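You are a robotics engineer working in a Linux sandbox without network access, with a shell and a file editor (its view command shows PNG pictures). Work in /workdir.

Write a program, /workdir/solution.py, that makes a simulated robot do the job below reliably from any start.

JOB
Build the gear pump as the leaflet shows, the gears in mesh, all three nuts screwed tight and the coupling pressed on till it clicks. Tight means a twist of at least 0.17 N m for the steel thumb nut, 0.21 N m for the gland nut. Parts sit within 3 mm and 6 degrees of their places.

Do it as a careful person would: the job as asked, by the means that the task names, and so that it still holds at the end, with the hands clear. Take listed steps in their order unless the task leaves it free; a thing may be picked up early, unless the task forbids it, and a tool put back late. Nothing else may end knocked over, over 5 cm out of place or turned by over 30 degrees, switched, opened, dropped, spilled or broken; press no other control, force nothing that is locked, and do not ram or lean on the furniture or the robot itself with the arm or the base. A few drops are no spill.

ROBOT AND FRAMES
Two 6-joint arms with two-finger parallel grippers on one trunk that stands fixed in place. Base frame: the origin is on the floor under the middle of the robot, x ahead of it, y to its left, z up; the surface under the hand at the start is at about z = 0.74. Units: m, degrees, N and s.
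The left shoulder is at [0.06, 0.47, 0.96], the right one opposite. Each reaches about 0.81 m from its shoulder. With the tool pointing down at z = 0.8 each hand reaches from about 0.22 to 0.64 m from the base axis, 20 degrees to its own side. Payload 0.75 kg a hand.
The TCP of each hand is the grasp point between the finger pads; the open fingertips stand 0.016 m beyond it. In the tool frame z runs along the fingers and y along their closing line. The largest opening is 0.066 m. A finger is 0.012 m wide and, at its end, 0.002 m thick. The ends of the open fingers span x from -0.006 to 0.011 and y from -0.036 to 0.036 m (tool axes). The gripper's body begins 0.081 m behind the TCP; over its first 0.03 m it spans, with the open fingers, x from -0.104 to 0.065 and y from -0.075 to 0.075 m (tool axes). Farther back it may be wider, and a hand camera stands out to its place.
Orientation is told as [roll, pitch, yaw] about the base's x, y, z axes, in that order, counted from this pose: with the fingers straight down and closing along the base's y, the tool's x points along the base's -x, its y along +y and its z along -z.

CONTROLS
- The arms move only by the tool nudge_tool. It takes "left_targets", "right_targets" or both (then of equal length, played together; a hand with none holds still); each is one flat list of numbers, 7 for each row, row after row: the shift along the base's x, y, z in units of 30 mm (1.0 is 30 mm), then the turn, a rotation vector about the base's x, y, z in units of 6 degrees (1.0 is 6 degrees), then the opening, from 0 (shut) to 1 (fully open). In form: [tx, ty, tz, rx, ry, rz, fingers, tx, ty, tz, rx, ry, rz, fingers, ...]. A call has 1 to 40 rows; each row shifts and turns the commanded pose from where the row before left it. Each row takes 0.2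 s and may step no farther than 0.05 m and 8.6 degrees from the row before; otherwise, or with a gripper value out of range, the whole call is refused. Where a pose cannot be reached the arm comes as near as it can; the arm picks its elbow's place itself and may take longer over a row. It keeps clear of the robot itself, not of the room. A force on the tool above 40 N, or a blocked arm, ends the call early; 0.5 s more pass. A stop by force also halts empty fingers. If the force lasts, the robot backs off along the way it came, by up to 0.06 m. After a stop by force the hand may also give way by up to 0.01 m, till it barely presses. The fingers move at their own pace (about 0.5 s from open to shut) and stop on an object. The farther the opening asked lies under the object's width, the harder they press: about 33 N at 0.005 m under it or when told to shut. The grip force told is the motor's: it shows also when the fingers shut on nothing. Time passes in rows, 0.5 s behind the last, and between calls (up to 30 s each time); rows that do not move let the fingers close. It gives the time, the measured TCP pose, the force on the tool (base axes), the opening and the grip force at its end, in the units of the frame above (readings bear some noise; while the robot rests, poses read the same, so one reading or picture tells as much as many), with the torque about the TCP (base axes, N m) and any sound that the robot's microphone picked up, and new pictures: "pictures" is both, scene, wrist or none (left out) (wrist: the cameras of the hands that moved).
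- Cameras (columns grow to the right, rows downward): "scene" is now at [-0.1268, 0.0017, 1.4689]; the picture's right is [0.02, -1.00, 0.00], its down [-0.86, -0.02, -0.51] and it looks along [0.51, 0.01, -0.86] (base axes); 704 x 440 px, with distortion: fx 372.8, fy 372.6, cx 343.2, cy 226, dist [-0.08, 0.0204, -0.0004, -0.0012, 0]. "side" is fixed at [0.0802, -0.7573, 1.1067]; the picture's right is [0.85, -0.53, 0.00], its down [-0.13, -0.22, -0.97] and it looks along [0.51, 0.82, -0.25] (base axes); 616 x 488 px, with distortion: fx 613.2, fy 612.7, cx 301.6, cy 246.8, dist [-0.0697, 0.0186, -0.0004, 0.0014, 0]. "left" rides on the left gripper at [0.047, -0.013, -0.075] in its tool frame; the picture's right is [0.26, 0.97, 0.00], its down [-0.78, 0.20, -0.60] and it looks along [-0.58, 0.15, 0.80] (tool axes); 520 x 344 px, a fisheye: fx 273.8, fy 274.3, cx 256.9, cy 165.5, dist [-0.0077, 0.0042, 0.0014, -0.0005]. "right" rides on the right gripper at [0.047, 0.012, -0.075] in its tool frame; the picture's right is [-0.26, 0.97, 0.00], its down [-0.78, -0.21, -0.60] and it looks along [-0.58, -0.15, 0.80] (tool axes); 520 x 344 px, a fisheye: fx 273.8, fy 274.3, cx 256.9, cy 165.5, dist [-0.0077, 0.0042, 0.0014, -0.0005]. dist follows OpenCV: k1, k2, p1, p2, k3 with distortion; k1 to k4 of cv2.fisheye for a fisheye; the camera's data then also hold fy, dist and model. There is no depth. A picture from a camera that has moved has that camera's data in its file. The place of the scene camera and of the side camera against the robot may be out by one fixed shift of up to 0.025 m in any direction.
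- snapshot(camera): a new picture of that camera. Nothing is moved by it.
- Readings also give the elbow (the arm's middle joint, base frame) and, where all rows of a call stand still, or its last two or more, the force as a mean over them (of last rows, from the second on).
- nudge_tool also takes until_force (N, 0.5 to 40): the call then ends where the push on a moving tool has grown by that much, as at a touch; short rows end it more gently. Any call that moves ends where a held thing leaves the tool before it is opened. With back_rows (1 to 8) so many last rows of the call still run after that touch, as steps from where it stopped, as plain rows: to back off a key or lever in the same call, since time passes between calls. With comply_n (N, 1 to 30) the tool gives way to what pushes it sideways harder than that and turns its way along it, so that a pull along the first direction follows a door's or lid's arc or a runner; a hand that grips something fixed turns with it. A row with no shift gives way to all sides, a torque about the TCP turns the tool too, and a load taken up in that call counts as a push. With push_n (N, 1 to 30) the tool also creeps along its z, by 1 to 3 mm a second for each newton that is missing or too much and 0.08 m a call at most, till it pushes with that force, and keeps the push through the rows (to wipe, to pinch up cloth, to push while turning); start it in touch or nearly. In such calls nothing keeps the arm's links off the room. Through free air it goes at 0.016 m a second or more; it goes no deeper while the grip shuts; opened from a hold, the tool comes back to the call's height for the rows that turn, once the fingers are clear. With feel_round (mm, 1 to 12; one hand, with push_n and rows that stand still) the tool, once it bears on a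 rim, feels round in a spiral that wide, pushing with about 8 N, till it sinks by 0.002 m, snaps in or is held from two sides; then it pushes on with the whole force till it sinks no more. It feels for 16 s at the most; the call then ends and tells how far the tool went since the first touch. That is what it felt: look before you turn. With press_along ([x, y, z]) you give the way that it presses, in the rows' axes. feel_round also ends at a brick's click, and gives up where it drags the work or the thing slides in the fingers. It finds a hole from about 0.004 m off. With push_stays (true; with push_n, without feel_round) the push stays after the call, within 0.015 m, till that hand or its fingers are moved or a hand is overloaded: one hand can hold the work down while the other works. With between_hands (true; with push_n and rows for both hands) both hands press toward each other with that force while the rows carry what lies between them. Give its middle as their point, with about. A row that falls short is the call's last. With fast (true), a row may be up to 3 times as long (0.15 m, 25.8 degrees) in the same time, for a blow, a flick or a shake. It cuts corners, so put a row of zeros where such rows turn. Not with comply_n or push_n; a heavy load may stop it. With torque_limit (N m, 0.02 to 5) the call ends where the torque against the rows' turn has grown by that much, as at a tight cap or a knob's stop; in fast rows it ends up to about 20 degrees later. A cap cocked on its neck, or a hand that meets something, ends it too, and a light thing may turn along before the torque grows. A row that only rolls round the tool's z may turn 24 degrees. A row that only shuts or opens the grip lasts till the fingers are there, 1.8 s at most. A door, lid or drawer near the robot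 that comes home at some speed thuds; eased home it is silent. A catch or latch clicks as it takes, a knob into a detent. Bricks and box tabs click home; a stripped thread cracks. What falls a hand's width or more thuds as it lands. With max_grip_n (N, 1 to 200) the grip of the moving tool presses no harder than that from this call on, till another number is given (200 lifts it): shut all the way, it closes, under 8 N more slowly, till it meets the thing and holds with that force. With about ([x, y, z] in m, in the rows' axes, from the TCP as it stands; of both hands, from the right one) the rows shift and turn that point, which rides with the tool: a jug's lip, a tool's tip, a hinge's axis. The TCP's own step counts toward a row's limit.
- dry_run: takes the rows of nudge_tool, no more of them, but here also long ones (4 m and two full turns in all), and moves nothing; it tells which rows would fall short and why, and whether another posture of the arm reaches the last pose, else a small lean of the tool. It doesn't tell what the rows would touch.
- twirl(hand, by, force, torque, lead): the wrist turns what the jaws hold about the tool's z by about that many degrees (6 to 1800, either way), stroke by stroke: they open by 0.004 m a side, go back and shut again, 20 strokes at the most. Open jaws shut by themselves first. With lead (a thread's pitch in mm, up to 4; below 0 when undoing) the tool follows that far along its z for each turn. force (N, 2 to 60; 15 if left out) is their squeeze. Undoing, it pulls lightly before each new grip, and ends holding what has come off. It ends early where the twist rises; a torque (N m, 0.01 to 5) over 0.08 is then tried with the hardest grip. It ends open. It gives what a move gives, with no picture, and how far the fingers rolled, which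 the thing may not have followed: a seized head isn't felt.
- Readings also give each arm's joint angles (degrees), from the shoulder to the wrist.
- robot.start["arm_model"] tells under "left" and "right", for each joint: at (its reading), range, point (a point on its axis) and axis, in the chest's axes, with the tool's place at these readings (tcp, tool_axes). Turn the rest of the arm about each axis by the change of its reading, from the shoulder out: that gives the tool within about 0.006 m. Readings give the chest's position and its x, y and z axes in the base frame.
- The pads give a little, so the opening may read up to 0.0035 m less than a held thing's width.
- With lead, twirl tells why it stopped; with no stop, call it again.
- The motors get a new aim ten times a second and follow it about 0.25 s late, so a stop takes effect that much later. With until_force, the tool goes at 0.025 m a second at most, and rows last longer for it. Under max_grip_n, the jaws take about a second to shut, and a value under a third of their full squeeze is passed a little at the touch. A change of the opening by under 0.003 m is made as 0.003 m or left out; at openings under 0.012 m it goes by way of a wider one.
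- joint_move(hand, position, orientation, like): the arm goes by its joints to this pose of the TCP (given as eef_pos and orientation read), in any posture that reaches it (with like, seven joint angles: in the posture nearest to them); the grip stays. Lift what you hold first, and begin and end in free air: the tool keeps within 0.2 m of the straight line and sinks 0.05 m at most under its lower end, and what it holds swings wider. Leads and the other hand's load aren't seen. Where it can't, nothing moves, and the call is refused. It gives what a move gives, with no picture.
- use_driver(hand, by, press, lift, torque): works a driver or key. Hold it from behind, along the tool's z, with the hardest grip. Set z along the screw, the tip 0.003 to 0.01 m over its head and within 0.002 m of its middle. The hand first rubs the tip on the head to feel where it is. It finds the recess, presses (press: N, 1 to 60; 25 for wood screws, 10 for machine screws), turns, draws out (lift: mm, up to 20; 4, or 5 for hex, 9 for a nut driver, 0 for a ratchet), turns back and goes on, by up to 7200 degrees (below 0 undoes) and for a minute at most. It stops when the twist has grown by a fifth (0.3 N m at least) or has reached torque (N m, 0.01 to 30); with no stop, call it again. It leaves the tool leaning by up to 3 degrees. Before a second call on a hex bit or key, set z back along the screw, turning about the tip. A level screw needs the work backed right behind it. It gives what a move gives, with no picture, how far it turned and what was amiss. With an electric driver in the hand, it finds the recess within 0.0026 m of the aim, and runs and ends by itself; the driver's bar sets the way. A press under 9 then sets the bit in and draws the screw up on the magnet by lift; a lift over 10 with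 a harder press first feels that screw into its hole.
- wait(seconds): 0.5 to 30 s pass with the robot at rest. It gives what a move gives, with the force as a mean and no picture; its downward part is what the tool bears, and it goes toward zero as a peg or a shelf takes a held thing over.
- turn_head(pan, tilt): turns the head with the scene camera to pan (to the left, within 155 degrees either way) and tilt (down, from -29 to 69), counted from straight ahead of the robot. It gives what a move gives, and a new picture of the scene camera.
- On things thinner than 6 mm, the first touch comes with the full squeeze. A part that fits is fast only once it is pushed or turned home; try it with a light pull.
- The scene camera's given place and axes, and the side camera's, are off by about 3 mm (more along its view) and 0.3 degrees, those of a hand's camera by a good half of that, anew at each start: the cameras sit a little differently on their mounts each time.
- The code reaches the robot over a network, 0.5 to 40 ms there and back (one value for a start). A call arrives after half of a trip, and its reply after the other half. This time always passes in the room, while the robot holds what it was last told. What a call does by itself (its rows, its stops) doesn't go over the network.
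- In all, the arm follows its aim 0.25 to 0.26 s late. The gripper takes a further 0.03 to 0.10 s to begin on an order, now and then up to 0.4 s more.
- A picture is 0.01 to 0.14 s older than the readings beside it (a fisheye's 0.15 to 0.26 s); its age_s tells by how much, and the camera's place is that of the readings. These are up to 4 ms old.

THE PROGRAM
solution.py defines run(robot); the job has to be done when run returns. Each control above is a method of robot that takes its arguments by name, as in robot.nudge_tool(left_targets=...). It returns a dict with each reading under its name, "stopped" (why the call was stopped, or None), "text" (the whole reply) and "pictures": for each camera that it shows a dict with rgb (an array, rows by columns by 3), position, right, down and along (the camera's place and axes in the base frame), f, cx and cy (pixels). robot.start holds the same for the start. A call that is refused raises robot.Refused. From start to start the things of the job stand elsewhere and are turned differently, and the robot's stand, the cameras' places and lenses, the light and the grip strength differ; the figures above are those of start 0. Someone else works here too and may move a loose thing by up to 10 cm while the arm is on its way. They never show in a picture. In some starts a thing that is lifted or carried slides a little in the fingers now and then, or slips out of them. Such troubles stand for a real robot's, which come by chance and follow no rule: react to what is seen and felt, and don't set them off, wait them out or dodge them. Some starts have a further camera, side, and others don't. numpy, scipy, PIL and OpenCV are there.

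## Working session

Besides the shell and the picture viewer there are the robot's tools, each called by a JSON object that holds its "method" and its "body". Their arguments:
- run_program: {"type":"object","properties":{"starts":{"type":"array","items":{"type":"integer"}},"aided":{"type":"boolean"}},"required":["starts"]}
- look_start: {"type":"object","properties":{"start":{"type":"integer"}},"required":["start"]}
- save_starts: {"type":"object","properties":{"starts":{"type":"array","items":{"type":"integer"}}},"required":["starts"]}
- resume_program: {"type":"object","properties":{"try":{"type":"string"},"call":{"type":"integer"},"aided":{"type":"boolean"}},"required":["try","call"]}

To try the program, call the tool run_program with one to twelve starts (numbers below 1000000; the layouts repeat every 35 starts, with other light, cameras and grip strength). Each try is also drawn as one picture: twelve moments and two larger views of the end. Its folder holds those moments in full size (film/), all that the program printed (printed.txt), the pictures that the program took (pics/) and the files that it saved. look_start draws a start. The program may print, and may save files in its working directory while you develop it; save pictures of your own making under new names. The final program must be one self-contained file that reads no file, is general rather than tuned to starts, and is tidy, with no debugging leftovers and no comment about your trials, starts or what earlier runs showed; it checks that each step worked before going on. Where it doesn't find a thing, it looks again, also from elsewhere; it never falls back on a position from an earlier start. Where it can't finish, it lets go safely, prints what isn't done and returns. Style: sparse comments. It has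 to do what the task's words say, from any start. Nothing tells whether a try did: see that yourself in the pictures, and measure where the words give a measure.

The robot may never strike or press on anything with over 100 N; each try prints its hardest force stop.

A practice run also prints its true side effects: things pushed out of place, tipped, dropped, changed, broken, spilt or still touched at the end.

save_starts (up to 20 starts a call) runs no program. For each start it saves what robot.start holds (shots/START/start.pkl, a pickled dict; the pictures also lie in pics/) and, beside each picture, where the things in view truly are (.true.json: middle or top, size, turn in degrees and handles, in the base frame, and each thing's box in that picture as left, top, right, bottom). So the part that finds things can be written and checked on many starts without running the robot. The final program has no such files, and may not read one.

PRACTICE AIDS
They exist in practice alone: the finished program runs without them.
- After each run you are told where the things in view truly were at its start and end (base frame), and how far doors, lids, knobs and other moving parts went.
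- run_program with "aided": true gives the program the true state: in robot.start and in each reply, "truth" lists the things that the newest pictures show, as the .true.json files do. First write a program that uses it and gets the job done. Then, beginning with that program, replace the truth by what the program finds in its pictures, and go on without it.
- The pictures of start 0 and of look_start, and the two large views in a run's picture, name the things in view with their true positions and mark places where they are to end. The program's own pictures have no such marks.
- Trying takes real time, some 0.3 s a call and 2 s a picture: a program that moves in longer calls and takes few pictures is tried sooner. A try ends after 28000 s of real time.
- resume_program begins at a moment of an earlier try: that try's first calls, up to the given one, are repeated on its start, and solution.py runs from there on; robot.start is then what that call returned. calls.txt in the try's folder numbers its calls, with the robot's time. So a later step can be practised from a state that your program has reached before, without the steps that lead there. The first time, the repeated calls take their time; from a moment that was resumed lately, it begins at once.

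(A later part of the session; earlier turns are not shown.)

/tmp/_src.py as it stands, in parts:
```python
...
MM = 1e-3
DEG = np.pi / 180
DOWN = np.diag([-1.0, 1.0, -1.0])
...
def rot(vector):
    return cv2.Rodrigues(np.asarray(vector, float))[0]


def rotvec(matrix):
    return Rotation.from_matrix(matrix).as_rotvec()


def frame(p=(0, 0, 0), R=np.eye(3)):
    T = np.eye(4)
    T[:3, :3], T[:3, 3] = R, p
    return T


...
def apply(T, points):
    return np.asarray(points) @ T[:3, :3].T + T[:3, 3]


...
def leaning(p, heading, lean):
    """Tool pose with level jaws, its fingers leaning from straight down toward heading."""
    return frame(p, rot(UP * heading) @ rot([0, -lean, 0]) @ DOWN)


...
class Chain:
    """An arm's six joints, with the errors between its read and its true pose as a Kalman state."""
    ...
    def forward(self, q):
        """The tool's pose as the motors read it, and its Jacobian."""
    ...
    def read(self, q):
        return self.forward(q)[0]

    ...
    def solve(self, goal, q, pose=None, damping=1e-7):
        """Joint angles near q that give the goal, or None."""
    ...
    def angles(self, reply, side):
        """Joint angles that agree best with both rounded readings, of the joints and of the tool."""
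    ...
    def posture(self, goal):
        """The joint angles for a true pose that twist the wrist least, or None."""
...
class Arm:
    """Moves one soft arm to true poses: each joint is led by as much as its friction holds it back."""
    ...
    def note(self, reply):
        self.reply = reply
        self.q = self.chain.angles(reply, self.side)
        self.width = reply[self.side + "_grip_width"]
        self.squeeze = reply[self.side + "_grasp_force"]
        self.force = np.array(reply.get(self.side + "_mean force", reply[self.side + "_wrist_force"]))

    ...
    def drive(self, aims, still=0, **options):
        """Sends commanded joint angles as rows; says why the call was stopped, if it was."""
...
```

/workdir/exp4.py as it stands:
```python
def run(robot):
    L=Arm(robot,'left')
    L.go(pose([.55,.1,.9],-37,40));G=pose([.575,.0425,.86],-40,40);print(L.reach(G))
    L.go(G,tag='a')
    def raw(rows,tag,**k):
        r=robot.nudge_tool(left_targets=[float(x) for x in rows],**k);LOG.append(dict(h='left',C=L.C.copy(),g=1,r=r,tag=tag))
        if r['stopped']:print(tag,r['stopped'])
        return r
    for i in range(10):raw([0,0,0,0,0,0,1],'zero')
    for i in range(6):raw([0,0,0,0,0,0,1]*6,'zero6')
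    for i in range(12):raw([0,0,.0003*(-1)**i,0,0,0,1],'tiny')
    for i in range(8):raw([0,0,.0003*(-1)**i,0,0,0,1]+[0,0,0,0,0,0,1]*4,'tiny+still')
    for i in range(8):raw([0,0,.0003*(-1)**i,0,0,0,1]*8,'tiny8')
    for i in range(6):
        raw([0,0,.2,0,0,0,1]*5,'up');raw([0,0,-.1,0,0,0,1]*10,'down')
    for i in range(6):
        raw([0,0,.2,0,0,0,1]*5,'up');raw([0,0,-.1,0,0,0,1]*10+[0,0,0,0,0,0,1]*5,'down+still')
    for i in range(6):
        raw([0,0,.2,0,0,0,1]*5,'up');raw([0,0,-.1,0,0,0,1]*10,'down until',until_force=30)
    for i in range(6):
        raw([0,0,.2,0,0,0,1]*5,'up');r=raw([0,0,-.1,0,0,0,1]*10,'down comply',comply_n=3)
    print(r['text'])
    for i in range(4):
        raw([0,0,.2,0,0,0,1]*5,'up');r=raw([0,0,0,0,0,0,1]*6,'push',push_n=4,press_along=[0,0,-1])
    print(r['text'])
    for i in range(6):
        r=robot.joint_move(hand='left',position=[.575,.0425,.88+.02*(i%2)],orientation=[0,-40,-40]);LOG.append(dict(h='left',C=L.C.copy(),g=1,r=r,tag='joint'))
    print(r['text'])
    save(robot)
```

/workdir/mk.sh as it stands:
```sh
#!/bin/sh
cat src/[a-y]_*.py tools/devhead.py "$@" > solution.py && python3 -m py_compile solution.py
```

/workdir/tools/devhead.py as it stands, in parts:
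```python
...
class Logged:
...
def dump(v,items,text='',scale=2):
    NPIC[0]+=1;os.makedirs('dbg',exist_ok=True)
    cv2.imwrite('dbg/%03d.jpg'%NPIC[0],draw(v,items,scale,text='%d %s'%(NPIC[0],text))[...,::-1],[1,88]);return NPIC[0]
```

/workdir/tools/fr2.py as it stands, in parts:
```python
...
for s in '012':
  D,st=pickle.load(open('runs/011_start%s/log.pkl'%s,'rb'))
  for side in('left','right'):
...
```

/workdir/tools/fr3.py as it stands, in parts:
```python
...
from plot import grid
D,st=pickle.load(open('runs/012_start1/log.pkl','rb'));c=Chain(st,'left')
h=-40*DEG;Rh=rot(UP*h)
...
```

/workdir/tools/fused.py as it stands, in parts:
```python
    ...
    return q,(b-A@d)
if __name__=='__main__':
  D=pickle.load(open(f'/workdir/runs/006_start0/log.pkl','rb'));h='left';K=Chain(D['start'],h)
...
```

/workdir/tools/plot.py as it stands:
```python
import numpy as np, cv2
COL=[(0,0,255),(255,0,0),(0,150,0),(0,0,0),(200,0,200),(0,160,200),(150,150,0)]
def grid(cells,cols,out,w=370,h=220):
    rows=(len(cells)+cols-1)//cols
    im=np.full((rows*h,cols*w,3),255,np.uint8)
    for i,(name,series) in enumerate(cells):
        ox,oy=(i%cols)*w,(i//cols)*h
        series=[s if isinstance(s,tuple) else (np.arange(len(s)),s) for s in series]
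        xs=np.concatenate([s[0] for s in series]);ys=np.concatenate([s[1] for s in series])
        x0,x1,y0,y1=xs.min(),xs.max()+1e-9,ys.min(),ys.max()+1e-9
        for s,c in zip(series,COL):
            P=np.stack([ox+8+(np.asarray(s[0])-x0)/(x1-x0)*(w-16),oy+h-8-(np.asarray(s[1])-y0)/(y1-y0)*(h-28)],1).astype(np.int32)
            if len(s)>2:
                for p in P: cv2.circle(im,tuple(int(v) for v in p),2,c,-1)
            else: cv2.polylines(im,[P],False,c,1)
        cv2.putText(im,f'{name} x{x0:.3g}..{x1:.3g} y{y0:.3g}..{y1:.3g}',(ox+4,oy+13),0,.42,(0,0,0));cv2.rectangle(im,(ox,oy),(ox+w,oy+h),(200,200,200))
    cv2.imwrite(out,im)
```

View /workdir/pics/m.png

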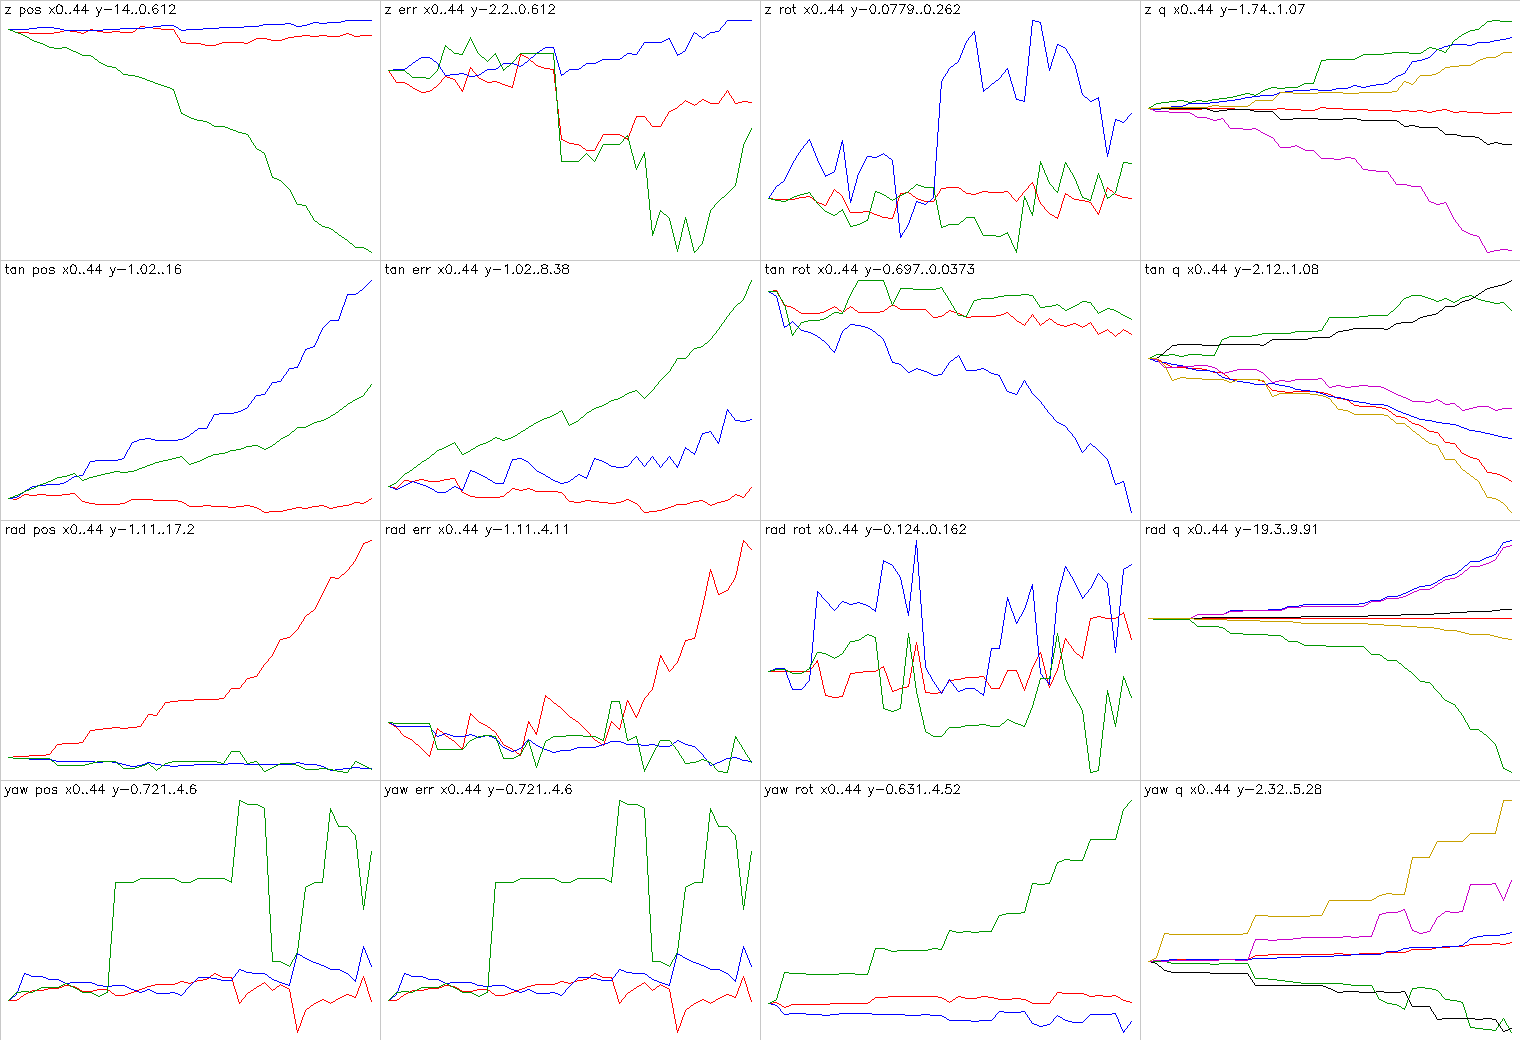

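```bash
cd /workdir; cat > tools/fr4.py <<'E'
import sys;sys.path.insert(0,'tools')
from dev import *
d=pickle.load(open('runs/008_start1/log.pkl','rb'));c=Chain(d['start'],'left')
ref=None
for tag in('up','down','down+still','down until','joint'):
    Q=np.array([c.angles(e['r'],'left') for e in d['log'] if e['tag']==tag])
    if tag=='up':Q=Q[:12]
    if tag=='joint':Q=Q[::2]
    if tag!='down+still' and tag!='down until':ref=Q.mean(0)
    J=c.forward(ref)[1]
    print(tag)
    for q in Q:print('  ',(q-ref)/DEG,J@(q-ref)/np.repeat([MM,DEG],3))
D,st=pickle.load(open('runs/012_start1/log.pkl','rb'));c=Chain(st,'left')
for name in('z','rad'):
  Q=np.array([d[2] for d in D if d[0]==name])
  print(name);print(np.diff(Q,axis=0)/DEG)
E
python3 tools/fr4.py
```

```text
up
   [ 0.03 -0.12  0.05  0.03  0.05  0.06] [-0.35 -0.19  0.99 -0.07  0.02  0.03]
   [ 0.03 -0.12  0.14 -0.06 -0.05  0.1 ] [-0.35  0.02  0.49 -0.02 -0.02  0.03]
   [ 0.03  0.01 -0.03 -0.04  0.04  0.  ] [-0.14 -0.19  0.    0.04 -0.01 -0.04]
   [ 0.   -0.24  0.27 -0.03 -0.04  0.03] [-0.53  0.5   0.89  0.01 -0.01  0.01]
   [ 0.02 -0.08 -0.14 -0.04  0.18  0.  ] [ 0.07 -0.3   1.48  0.01 -0.05 -0.04]
   [-0.01  0.17 -0.24  0.02  0.06 -0.04] [ 0.56 -0.3  -0.41 -0.   -0.01 -0.01]
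   [-0.01  0.09  0.06  0.02 -0.15 -0.04] [ 0.05  0.1  -1.2   0.01 -0.   -0.01]
   [-0.   -0.01  0.17  0.02 -0.15 -0.03] [-0.25  0.2  -0.71  0.   -0.   -0.02]
   [-0.01  0.11 -0.06  0.03  0.02  0.  ] [ 0.07 -0.01 -0.81  0.02  0.06  0.02]
   [-0.02  0.12 -0.04  0.02 -0.07 -0.04] [ 0.24  0.   -0.9   0.01 -0.   -0.01]
   [-0.03  0.15 -0.42  0.02  0.27 -0.  ] [ 0.87 -0.41  0.69 -0.02  0.01  0.03]
   [-0.03 -0.08  0.25  0.02 -0.16 -0.04] [-0.24  0.59 -0.51  0.02  0.    0.  ]
down
   [ 0.01 -0.19  0.33 -0.   -0.16  0.09] [-0.61  0.45  0.19 -0.05  0.02  0.06]
   [ 0.01  0.06 -0.17 -0.01  0.13  0.06] [ 0.2  -0.27  0.19 -0.    0.04  0.03]
   [-0.   -0.17  0.19  0.01 -0.04 -0.05] [-0.37  0.3   0.68  0.   -0.03 -0.03]
   [-0.01  0.11 -0.19  0.01  0.07 -0.02] [ 0.45 -0.21 -0.12 -0.01 -0.    0.01]
   [ 0.    0.12 -0.12 -0.02  0.06 -0.04] [ 0.13 -0.09 -0.72  0.07  0.03 -0.03]
   [-0.    0.06 -0.05  0.01 -0.06 -0.05] [ 0.21 -0.18 -0.21 -0.01 -0.05 -0.03]
down+still
   [-0.02  0.11  0.08  0.   -0.03 -0.05] [-0.18  0.5  -1.73  0.12  0.1  -0.02]
   [-0.02 -0.05  0.1   0.01 -0.02 -0.02] [-0.08  0.41 -0.12  0.02  0.02  0.01]
   [-0.04  0.12 -0.14 -0.01  0.06 -0.01] [ 0.52  0.22 -0.52  0.04  0.02  0.02]
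   [-0.04 -0.    0.13 -0.01  0.02 -0.01] [-0.2   0.74 -0.91  0.11  0.1   0.02]
   [-0.03 -0.    0.13 -0.02 -0.15 -0.05] [ 0.08  0.44 -0.61  0.03 -0.04 -0.01]
   [-0.04  0.06 -0.03  0.06 -0.02 -0.09] [ 0.3   0.21 -0.42 -0.    0.01 -0.  ]
down until
   [-0.05 -0.02  0.08  0.09 -0.04 -0.15] [ 0.1   0.51 -0.31  0.03  0.01 -0.03]
   [-0.07  0.01  0.3   0.06  0.1  -0.09] [-0.87  1.58 -2.54  0.27  0.32  0.01]
   [-0.06 -0.15  0.29  0.07 -0.12 -0.14] [-0.18  0.91 -0.02  0.03 -0.01 -0.03]
   [-0.05  0.21 -0.26 -0.02  0.03 -0.05] [ 1.01  0.01 -0.62  0.02 -0.06  0.  ]
   [-0.05  0.05 -0.08 -0.02  0.09 -0.05] [ 0.43  0.4  -0.12  0.07  0.   -0.  ]
   [-0.04  0.    0.16 -0.02 -0.15 -0.05] [ 0.09  0.63 -0.81  0.05 -0.02 -0.  ]
joint
   [ 0.    0.01 -0.01  0.   -0.03  0.  ] [ 0.05 -0.09  0.04 -0.02 -0.02 -0.  ]
   [-0.   -0.01 -0.03 -0.    0.02 -0.  ] [ 0.08 -0.02  0.23 -0.01 -0.01  0.  ]
   [ 0.    0.    0.03 -0.    0.01  0.  ] [-0.14  0.1  -0.27  0.03  0.03 -0.  ]
z
[[-0.   -0.02  0.07 -0.   -0.03  0.01]
 [-0.    0.02  0.    0.   -0.01  0.  ]
 [-0.01  0.02  0.01 -0.   -0.01  0.  ]
 [-0.01  0.01  0.01 -0.   -0.   -0.  ]
 [ 0.    0.03 -0.02 -0.    0.    0.  ]
 [ 0.    0.    0.03  0.   -0.06  0.  ]
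 [ 0.01  0.01 -0.02  0.   -0.01  0.  ]
 [ 0.01  0.01  0.03 -0.03 -0.03  0.02]
 [-0.    0.01  0.01  0.02  0.03 -0.01]
 [-0.01  0.01  0.01  0.01 -0.12 -0.  ]
 [-0.    0.02  0.03  0.   -0.    0.  ]
 [-0.01  0.02  0.01 -0.   -0.01  0.  ]
 [ 0.01  0.02 -0.01 -0.02  0.01  0.06]
 [-0.01  0.01  0.05 -0.   -0.06  0.  ]
 [-0.   -0.01  0.04 -0.   -0.04  0.  ]
 [ 0.02  0.04 -0.01 -0.1  -0.12  0.09]
 [-0.01  0.01  0.01 -0.   -0.   -0.  ]
 [-0.01  0.01 -0.    0.02  0.02 -0.01]
 [-0.01 -0.    0.05 -0.   -0.05  0.  ]
 [-0.    0.02  0.    0.   -0.01  0.  ]
 [ 0.03 -0.02  0.28 -0.02 -0.09  0.  ]
 [-0.01  0.01  0.01 -0.   -0.   -0.  ]
 [-0.    0.02  0.    0.   -0.01  0.  ]
 [-0.01  0.01 -0.    0.02  0.02 -0.01]
 [-0.    0.03  0.    0.   -0.01  0.  ]
 [-0.01 -0.01  0.05 -0.02 -0.13  0.01]
 [-0.    0.02  0.    0.   -0.01  0.  ]
 [-0.    0.02  0.    0.   -0.01  0.  ]
 [-0.01  0.    0.01 -0.    0.   -0.  ]]
rad
[[ 0.01  0.04 -0.08  0.    0.04 -0.  ]
 [ 0.    0.    0.    0.    0.    0.  ]
 [-0.    0.02 -0.02 -0.   -0.02 -0.  ]
 [ 0.    0.    0.    0.    0.    0.  ]
 [ 0.    0.02 -0.05  0.    0.04 -0.  ]
 [ 0.02  0.47 -0.83  0.04  0.46 -0.09]
 [-0.02  0.01 -0.01  0.05 -0.01 -0.02]
 [ 0.01  0.01 -0.01  0.   -0.01  0.  ]
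 [ 0.    0.02 -0.05  0.    0.04 -0.  ]
 [ 0.    0.4  -0.8   0.02  0.39 -0.1 ]
 [ 0.01  0.01 -0.05 -0.    0.04 -0.  ]
 [-0.01  0.03 -0.06  0.    0.03 -0.01]
 [ 0.01  0.02 -0.03 -0.    0.01  0.  ]
 [ 0.01  0.03  0.01  0.04 -0.   -0.1 ]
 [-0.    0.03 -0.05  0.04  0.02 -0.01]
 [-0.    0.01 -0.04 -0.    0.01 -0.  ]
 [-0.01  0.36 -0.74  0.    0.34 -0.  ]
 [ 0.02  0.07 -0.05 -0.01  0.06 -0.08]
 [-0.02  0.23 -0.52  0.11  0.11 -0.12]
 [ 0.01 -0.   -0.01  0.   -0.    0.  ]
 [-0.01  0.01 -0.01 -0.   -0.01 -0.  ]
 [ 0.01  0.04 -0.08 -0.01  0.06  0.  ]
 [-0.01  0.01 -0.01 -0.   -0.01 -0.  ]
 [ 0.    0.01 -0.02 -0.    0.02 -0.  ]
 [ 0.    0.    0.    0.    0.    0.  ]
 [-0.01  0.02 -0.01 -0.   -0.02 -0.  ]
 [-0.02  0.39 -0.94  0.12  0.59 -0.2 ]
 [ 0.    0.    0.    0.    0.    0.  ]
 [ 0.01  0.49 -0.81  0.02  0.37 -0.08]]
```

```bash
cd /workdir; cat > tools/fr5.py <<'E'
import sys;sys.path.insert(0,'tools')
from dev import *
np.set_printoptions(precision=2,suppress=True,linewidth=220)
def levers(c,q):
    T,pts,ax=np.eye(4),[],[]
    for axis,point,angle in zip(c.axes,c.points,q-c.zero):
        pts.append(apply(T,point));ax.append(T[:3,:3]@axis);R=rot(axis*angle);T=T@frame(point-R@point,R)
    T=T@c.tool;w=apply(T,[0,0,-.2]);h=apply(T,[0,0,-.12])
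    f=lambda j,p:np.cross(ax[j],p-pts[j])[2]
    return np.array([[0,0,0],[f(1,pts[2]),f(1,w),f(1,h)],[0,f(2,w),f(2,h)],[0,0,f(3,h)],[0,0,f(4,h)],[0,0,0]])
ARMS=[]
for s in '012':
  D,st=pickle.load(open('runs/011_start%s/log.pkl'%s,'rb'))
  for side in('left','right'):
    c=Chain(st,side);S=[d for d in D if d['side']==side]
    for i,d in enumerate(S):d['g']=levers(c,d['q'])@[.75,1.1,1];d['T']=c.read(d['aim'])
    ARMS.append((c,S))
def ik(c,T,q,lam,w,tp,tr):
    q=q.copy()
    for it in range(60):
        P,J=c.forward(q);e=np.r_[T[:3,3]-P[:3,3],rotvec(T[:3,:3]@P[:3,:3].T)]
        if np.linalg.norm(e[:3])<tp and np.linalg.norm(e[3:])<tr:break
        W=np.repeat([1,w],3);J=J*W[:,None]
        q+=J.T@np.linalg.solve(J@J.T+lam**2*np.eye(6),e*W)
    return q
def score(par,seed,kinds=('jump',)):
    R=[[] for j in range(6)]
    for c,S in ARMS:
        rows=[]
        for i,d in enumerate(S):
            if d['kind']=='far':a=d['aim']
            elif d['kind']=='jump':a=d['aim'] if par is None else ik(c,d['T'],a if seed=='aim' else S[i-1]['q'],*par)
            elif d['kind']!='still':a=d['aim']
            if d['kind']=='still' and S[i-1]['kind'] in kinds:rows.append((a-d['q'],d['q']-S[i-2]['q'],d['g']))
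        lead,dq,g=map(np.array,zip(*rows))
        for j in range(6):
            m=np.abs(dq[:,j])>.25*DEG;sg=np.sign(dq[m,j]);X=np.c_[sg,g[m,j]]
            if j==1:X=np.c_[sg*(.2+np.abs(g[m,j])),g[m,j]]
            y=lead[m,j]/DEG;R[j]+=list(y-X@np.linalg.lstsq(X,y,rcond=None)[0])
    return np.array([np.std(r) for r in R])
if __name__=='__main__':
    print('none',score(None,0),'rows1',score(None,0,('rows1',)),'rows4',score(None,0,('rows4',)))
    out=[]
    for seed in('aim','q'):
      for lam in(.01,.03,.05,.1):
        for w in(.1,.3,1):
            for tp,tr in((.0005,.01),(.001,.01),(.002,.02),(.002,.01)):
                r=score((lam,w,tp,tr),seed);out.append((np.linalg.norm(r),seed,lam,w,tp,tr,r))
    for o in sorted(out,key=lambda o:o[0])[:12]:print(o)
E
time python3 tools/fr5.py
```

```text
none [0.07 0.09 0.18 0.21 0.2  0.23] rows1 [0.13 0.22 0.33 0.24 0.27 0.29] rows4 [0.08 0.16 0.31 0.22 0.24 0.27]
(np.float64(0.42331396212078914), 'aim', 0.05, 1, 0.0005, 0.01, array([0.07, 0.09, 0.19, 0.2 , 0.2 , 0.22]))
(np.float64(0.42867148004611794), 'aim', 0.01, 0.3, 0.0005, 0.01, array([0.07, 0.09, 0.18, 0.21, 0.2 , 0.23]))
(np.float64(0.4287785265115016), 'aim', 0.01, 1, 0.0005, 0.01, array([0.07, 0.09, 0.18, 0.21, 0.2 , 0.23]))
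(np.float64(0.4304830351382189), 'aim', 0.01, 0.1, 0.0005, 0.01, array([0.07, 0.1 , 0.18, 0.21, 0.2 , 0.23]))
(np.float64(0.4318914127554293), 'q', 0.01, 1, 0.0005, 0.01, array([0.07, 0.1 , 0.18, 0.21, 0.2 , 0.23]))
(np.float64(0.43233852017249147), 'q', 0.01, 0.3, 0.0005, 0.01, array([0.07, 0.1 , 0.19, 0.21, 0.2 , 0.23]))
(np.float64(0.43795321597319625), 'q', 0.01, 0.1, 0.0005, 0.01, array([0.07, 0.1 , 0.19, 0.21, 0.21, 0.23]))
(np.float64(0.4386788385202615), 'q', 0.03, 1, 0.0005, 0.01, array([0.07, 0.09, 0.2 , 0.21, 0.2 , 0.23]))
(np.float64(0.439284688374058), 'q', 0.1, 1, 0.0005, 0.01, array([0.07, 0.1 , 0.2 , 0.21, 0.22, 0.22]))
(np.float64(0.43987476612785753), 'q', 0.03, 0.3, 0.0005, 0.01, array([0.07, 0.09, 0.2 , 0.21, 0.21, 0.23]))
(np.float64(0.44007178199322616), 'aim', 0.03, 0.3, 0.0005, 0.01, array([0.08, 0.1 , 0.19, 0.22, 0.2 , 0.23]))
(np.float64(0.44012878855293636), 'aim', 0.1, 1, 0.0005, 0.01, array([0.07, 0.1 , 0.19, 0.21, 0.22, 0.22]))
real	0m10.200s
user	0m10.235s
sys	0m0.071s
```

```bash
cd /workdir; cat > tools/fr6.py <<'E'
import sys;sys.path.insert(0,'tools')
from fr5 import *
from plot import grid
cells=[]
for j in range(6):
    ser=[];print('joint',j);allr=[]
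    for c,S in ARMS:
        rows=[]
        for i,d in enumerate(S):
            if d['kind']=='still' and S[i-1]['kind']!='far':rows.append((d['aim']-d['q'],d['q']-S[i-2]['q'],d['g']))
        lead,dq,g=map(np.array,zip(*rows))
        m=np.abs(dq[:,j])>.3*DEG;sg=np.sign(dq[m,j]);y=lead[m,j]/DEG;G=g[m,j]
        X=np.c_[sg,sg*np.abs(G),G] if j==1 else np.c_[sg,G] if j in(2,3,4) else np.c_[sg,np.ones(len(sg))]
        x=np.linalg.lstsq(X,y,rcond=None)[0];print('   ',x,len(y),(y-X@x).std().round(2));allr.append((G if j in(1,2,3,4) else dq[m,j]/DEG,y,sg))
    G,y,sg=map(np.concatenate,zip(*allr))
    X=np.c_[sg,sg*np.abs(G),G,np.ones(len(G))];x=np.linalg.lstsq(X,y,rcond=None)[0];print(' all',x,(y-X@x).std())
    cells.append(('q%d'%(j+1),[(G[sg>0],y[sg>0],0),(G[sg<0],y[sg<0],0)]))
grid(cells,3,'pics/m.png',w=480,h=330)
E
python3 tools/fr6.py
```

```text
joint 0
    [0.09 0.01] 35 0.12
    [ 0.09 -0.02] 41 0.1
    [0.14 0.  ] 40 0.09
    [0.12 0.02] 29 0.13
    [ 0.1  -0.02] 32 0.1
    [0.12 0.01] 31 0.1
 all [ 0.39 -0.23 -0.23 -0.01] 0.08892979255568496
joint 1
    [0.24 0.48 1.04] 43 0.18
    [-0.16  0.79  1.02] 47 0.19
    [0.4  0.37 0.97] 45 0.17
    [0.3  0.46 1.02] 43 0.22
    [0.17 0.48 0.97] 43 0.11
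    [0.15 0.59 0.99] 52 0.17
 all [0.21 0.51 1.01 0.01] 0.18321880167461554
joint 2
    [0.21 0.71] 40 0.28
    [0.32 0.69] 53 0.35
    [0.22 0.78] 44 0.28
    [0.21 0.62] 43 0.36
    [0.38 0.78] 42 0.23
    [0.33 0.79] 49 0.27
 all [ 0.84 -0.92  0.38 -0.21] 0.30571742956129255
joint 3
    [ 0.14 10.39] 45 0.25
    [0.   6.81] 53 0.23
    [0.04 6.05] 48 0.23
    [0.15 7.97] 45 0.22
    [0.06 6.67] 55 0.26
    [0.05 7.46] 58 0.26
 all [0.05 1.14 7.39 0.01] 0.2511724962235768
joint 4
    [0.05 5.13] 48 0.23
    [0.1  3.94] 57 0.29
    [0.09 3.68] 52 0.23
    [0.09 2.77] 53 0.27
    [0.1  3.99] 51 0.23
    [0.09 3.29] 54 0.23
 all [ 0.12 -1.16  3.37 -0.02] 0.25139964226922973
joint 5
    [0.11 0.05] 57 0.3
    [-0.01  0.06] 49 0.25
    [0.02 0.02] 48 0.23
    [0.02 0.01] 47 0.25
    [-0.   -0.04] 51 0.27
    [ 0.06 -0.01] 54 0.31
 all [0.   0.01 0.01 0.02] 0.2754154646236811
```

View /workdir/pics/m.png

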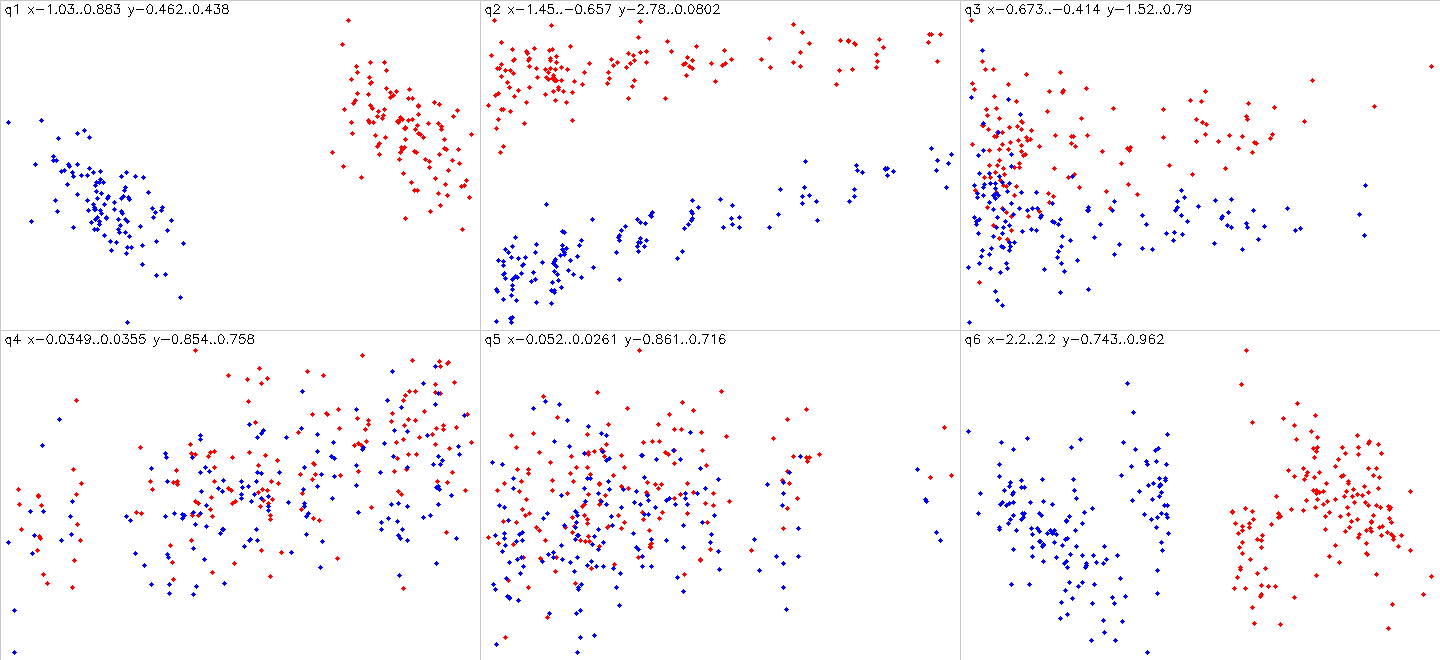

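```bash
cd /workdir; cat > exp7.py <<'E'
def jm(A,aim):
    T=A.chain.read(aim)
    A.note(A.robot.joint_move(hand=A.side, position=T[:3, 3].tolist(), like=np.insert(aim / DEG, 2, 0).tolist(),
            orientation=Rotation.from_matrix(T[:3, :3] @ DOWN).as_euler("xyz", degrees=True).tolist()))
    A.aim=aim
def run(robot):
    robot=Logged(robot);rng=np.random.default_rng(1)
    L=Arm(robot,'left');R=Arm(robot,'right');D=[]
    jm(R,R.chain.posture(leaning([.3,-.38,1.],0,0)))
    h=-40*DEG;G=leaning([.56,.05,.91],h+20*DEG,32*DEG);q0=L.chain.posture(G);jm(L,q0);L.drive([],3)
    e=np.eye(6)*DEG
    def rec(tag):D.append((tag,L.aim.copy(),L.q.copy()))
    for j in(5,4):
        for k in range(20):L.drive([q0+e[j]*rng.uniform(-2,2)],1);rec('rows%d'%j)
        for k in range(20):jm(L,q0+e[j]*rng.uniform(-2,2));rec('jump%d'%j)
    for k in range(12):L.drive([q0+e[5]*3*(k%2)],1);rec('cyc')
    for k in range(20):L.drive([q0+e[5]*rng.uniform(-2,2)+e[0]*.8*(-1)**k],1);rec('both')
    for k in range(20):jm(L,q0+e[5]*rng.uniform(-2,2)+e[0]*.8*(-1)**k);rec('jboth')
    pickle.dump((D,q0),open('log.pkl','wb'))
E
./mk.sh exp7.py
```

```text
(no output)
```

{"method": "run_program", "body": {"starts": [1]}}

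```text
start 1: the program ran to its end; ended at 120 s after 135 calls; force stops 0; side effects: none; picture: runs/013_start1/film.png
truly, at the start (base frame, m): dowel pin middle [0.585, 0.25, 0.76], turned -90.0 degrees; dowel pin middle [0.585, 0.202, 0.76], turned -90.0 degrees; carbon bush middle [0.387, 0.159, 0.747], turned -94.0 degrees; carbon bush middle [0.509, 0.17, 0.747], turned -68.0 degrees; gear case middle [0.494, -0.134, 0.748], turned -99.0 degrees; drive gear middle [0.585, 0.364, 0.785], turned -79.0 degrees; idler gear middle [0.585, 0.304, 0.766], turned -79.0 degrees; pump cover middle [0.642, -0.192, 0.752], turned -85.0 degrees; shaft seal middle [0.517, 0.283, 0.747], turned -63.0 degrees; steel thumb nut middle [0.422, -0.124, 0.75], turned -103.0 degrees; steel thumb nut middle [0.359, -0.165, 0.75], turned -108.0 degrees; gland nut middle [0.358, -0.248, 0.75], turned -76.0 degrees; shaft coupling middle [0.405, 0.337, 0.752], turned -57.0 degrees
truly, at the end (base frame, m): dowel pin middle [0.585, 0.25, 0.76], turned -90.0 degrees; dowel pin middle [0.585, 0.202, 0.76], turned -90.0 degrees; carbon bush middle [0.387, 0.159, 0.747], turned -94.0 degrees; carbon bush middle [0.509, 0.17, 0.747], turned -68.0 degrees; gear case middle [0.494, -0.134, 0.748], turned -99.0 degrees; drive gear middle [0.585, 0.364, 0.785], turned -79.0 degrees; idler gear middle [0.585, 0.304, 0.766], turned -79.0 degrees; pump cover middle [0.642, -0.192, 0.752], turned -85.0 degrees; shaft seal middle [0.517, 0.283, 0.747], turned -63.0 degrees; steel thumb nut middle [0.422, -0.124, 0.75], turned -103.0 degrees; steel thumb nut middle [0.359, -0.165, 0.75], turned -108.0 degrees; gland nut middle [0.358, -0.248, 0.75], turned -76.0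 degrees; shaft coupling middle [0.405, 0.337, 0.752], turned -57.0 degrees; gear pump leaflet middle [0.799, -0.034, 0.873], turned -89.0 degrees
```

```bash
cd /workdir; python3 - <<'E'
import pickle,numpy as np
np.set_printoptions(precision=2,suppress=True,linewidth=220)
D,q0=pickle.load(open('runs/013_start1/log.pkl','rb'))
for tag in dict.fromkeys(d[0] for d in D):
    A=np.degrees([d[1]-q0 for d in D if d[0]==tag]);Q=np.degrees([d[2]-q0 for d in D if d[0]==tag]);j=4 if '4' in tag else 5
    print(tag);print(' aim',A[:,j]);print(' q  ',Q[:,j]);print(' lead',(A-Q)[:,j]);print(' sd',(A-Q).std(0))
    if 'both' in tag:print(' lead1',(A-Q)[:,0])
E
```

```text
rows5
 aim [ 0.05  1.8  -1.42  1.79 -0.75 -0.31  1.31 -0.36  0.2  -1.89  1.01  0.15 -0.68  1.15 -0.79 -0.19 -1.46 -0.39 -1.19 -0.95]
 q   [-0.09  1.6  -1.33  1.62 -0.63 -0.63  1.07  0.08 -0.11 -1.63  0.45  0.47 -0.8   0.91 -0.9  -0.72 -1.22 -0.51 -0.9  -0.94]
 lead [ 0.14  0.2  -0.09  0.18 -0.12  0.32  0.24 -0.44  0.31 -0.26  0.57 -0.31  0.12  0.24  0.11  0.54 -0.25  0.12 -0.28 -0.01]
 sd [0.02 0.09 0.12 0.1  0.21 0.27]
jump5
 aim [ 1.   -0.88 -0.06  1.92  1.85  0.9   0.16 -0.89 -1.36  1.88  0.06 -1.54  0.49  1.11  0.45  1.67 -1.84  0.11 -0.16 -1.75]
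 q   [ 0.85 -0.71 -0.54  1.5   1.48  0.98  0.51 -0.51 -1.01  1.89 -0.02 -1.08  0.17  0.31  0.3   1.19 -1.72  0.06  0.06 -1.75]
 lead [ 0.15 -0.17  0.48  0.43  0.36 -0.08 -0.34 -0.38 -0.35 -0.02  0.08 -0.46  0.33  0.8   0.15  0.48 -0.13  0.05 -0.23 -0.  ]
 sd [0.02 0.02 0.08 0.11 0.17 0.33]
rows4
 aim [ 0.57  1.41  0.37 -0.96  1.36  0.04  0.04  1.01 -1.41  1.28  0.73  1.15 -1.23  1.21 -1.23 -1.67  1.42  1.45  1.51 -0.11]
 q   [ 0.19  0.81  0.95 -0.57  0.62  0.31  0.3   0.63 -0.97  1.04  0.98  0.97 -1.1   1.   -0.87 -1.25  1.45  1.46  1.46  0.22]
 lead [ 0.37  0.6  -0.58 -0.39  0.74 -0.27 -0.25  0.39 -0.44  0.24 -0.25  0.17 -0.13  0.21 -0.37 -0.43 -0.03 -0.02  0.05 -0.34]
 sd [0.01 0.02 0.17 0.14 0.36 0.17]
jump4
 aim [-0.9  -1.97  0.58  0.88  1.34 -0.87 -1.14  0.56  1.22  1.85 -1.4  -0.07  1.58 -0.31  0.36 -1.9   0.69  1.68  1.31  1.54]
 q   [-0.49 -1.56  0.15  0.75  1.75 -0.34 -0.77  0.5   1.13  1.76 -0.67 -0.05  1.16  0.21  0.01 -1.34  0.63  1.24  1.5   1.69]
 lead [-0.41 -0.41  0.43  0.13 -0.4  -0.53 -0.37  0.06  0.09  0.1  -0.73 -0.02  0.42 -0.52  0.35 -0.56  0.06  0.43 -0.19 -0.14]
 sd [0.01 0.02 0.11 0.14 0.36 0.17]
cyc
 aim [0. 3. 0. 3. 0. 3. 0. 3. 0. 3. 0. 3.]
 q   [-0.02  2.78 -0.08  2.7   0.2   3.09  0.02  2.88 -0.2   2.88  0.41  2.52]
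 lead [ 0.02  0.22  0.08  0.3  -0.2  -0.09 -0.02  0.12  0.2   0.12 -0.41  0.48]
 sd [0.01 0.01 0.13 0.13 0.2  0.22]
both
 aim [ 0.64 -1.02  1.07 -1.15  1.33 -1.75  1.3  -1.34 -0.5  -0.73  0.77 -1.29 -0.41 -1.98 -0.95 -0.32 -1.58  0.53 -0.48  0.9 ]
 q   [ 0.61 -0.92  1.12 -0.79  0.87 -1.81  1.16 -1.2  -0.31 -0.49  0.71 -1.09 -0.32 -2.01 -1.26 -0.5  -1.23  0.31 -0.34  0.61]
 lead [ 0.03 -0.09 -0.04 -0.37  0.46  0.06  0.14 -0.14 -0.19 -0.25  0.06 -0.19 -0.09  0.03  0.31  0.19 -0.34  0.23 -0.14  0.3 ]
 sd [0.12 0.02 0.24 0.17 0.23 0.22]
 lead1 [ 0.09  0.15 -0.21  0.05  0.04  0.05 -0.09  0.26 -0.05  0.08 -0.05  0.2  -0.17  0.16  0.13  0.15 -0.    0.02  0.05  0.21]
jboth
 aim [ 0.62 -0.28  1.47  0.53  1.24 -0.63  0.17 -1.21  1.98 -1.03 -0.97 -1.71 -0.97  1.05  0.79 -1.49 -0.5  -0.32  0.66 -0.18]
 q   [ 0.91 -0.41  1.38  0.3   1.2  -0.82  0.09 -0.8   1.52 -0.81 -0.93 -1.62 -1.12  0.88  1.17 -1.14 -0.81 -0.53  0.8   0.19]
 lead [-0.3   0.14  0.09  0.23  0.04  0.19  0.09 -0.41  0.47 -0.22 -0.05 -0.09  0.15  0.17 -0.38 -0.34  0.32  0.22 -0.14 -0.36]
 sd [0.1  0.03 0.16 0.18 0.22 0.25]
 lead1 [-0.1   0.12 -0.08  0.14 -0.14  0.21 -0.06  0.01 -0.02  0.05  0.02  0.07 -0.1   0.04 -0.17 -0.02 -0.07  0.08 -0.18  0.03]
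```

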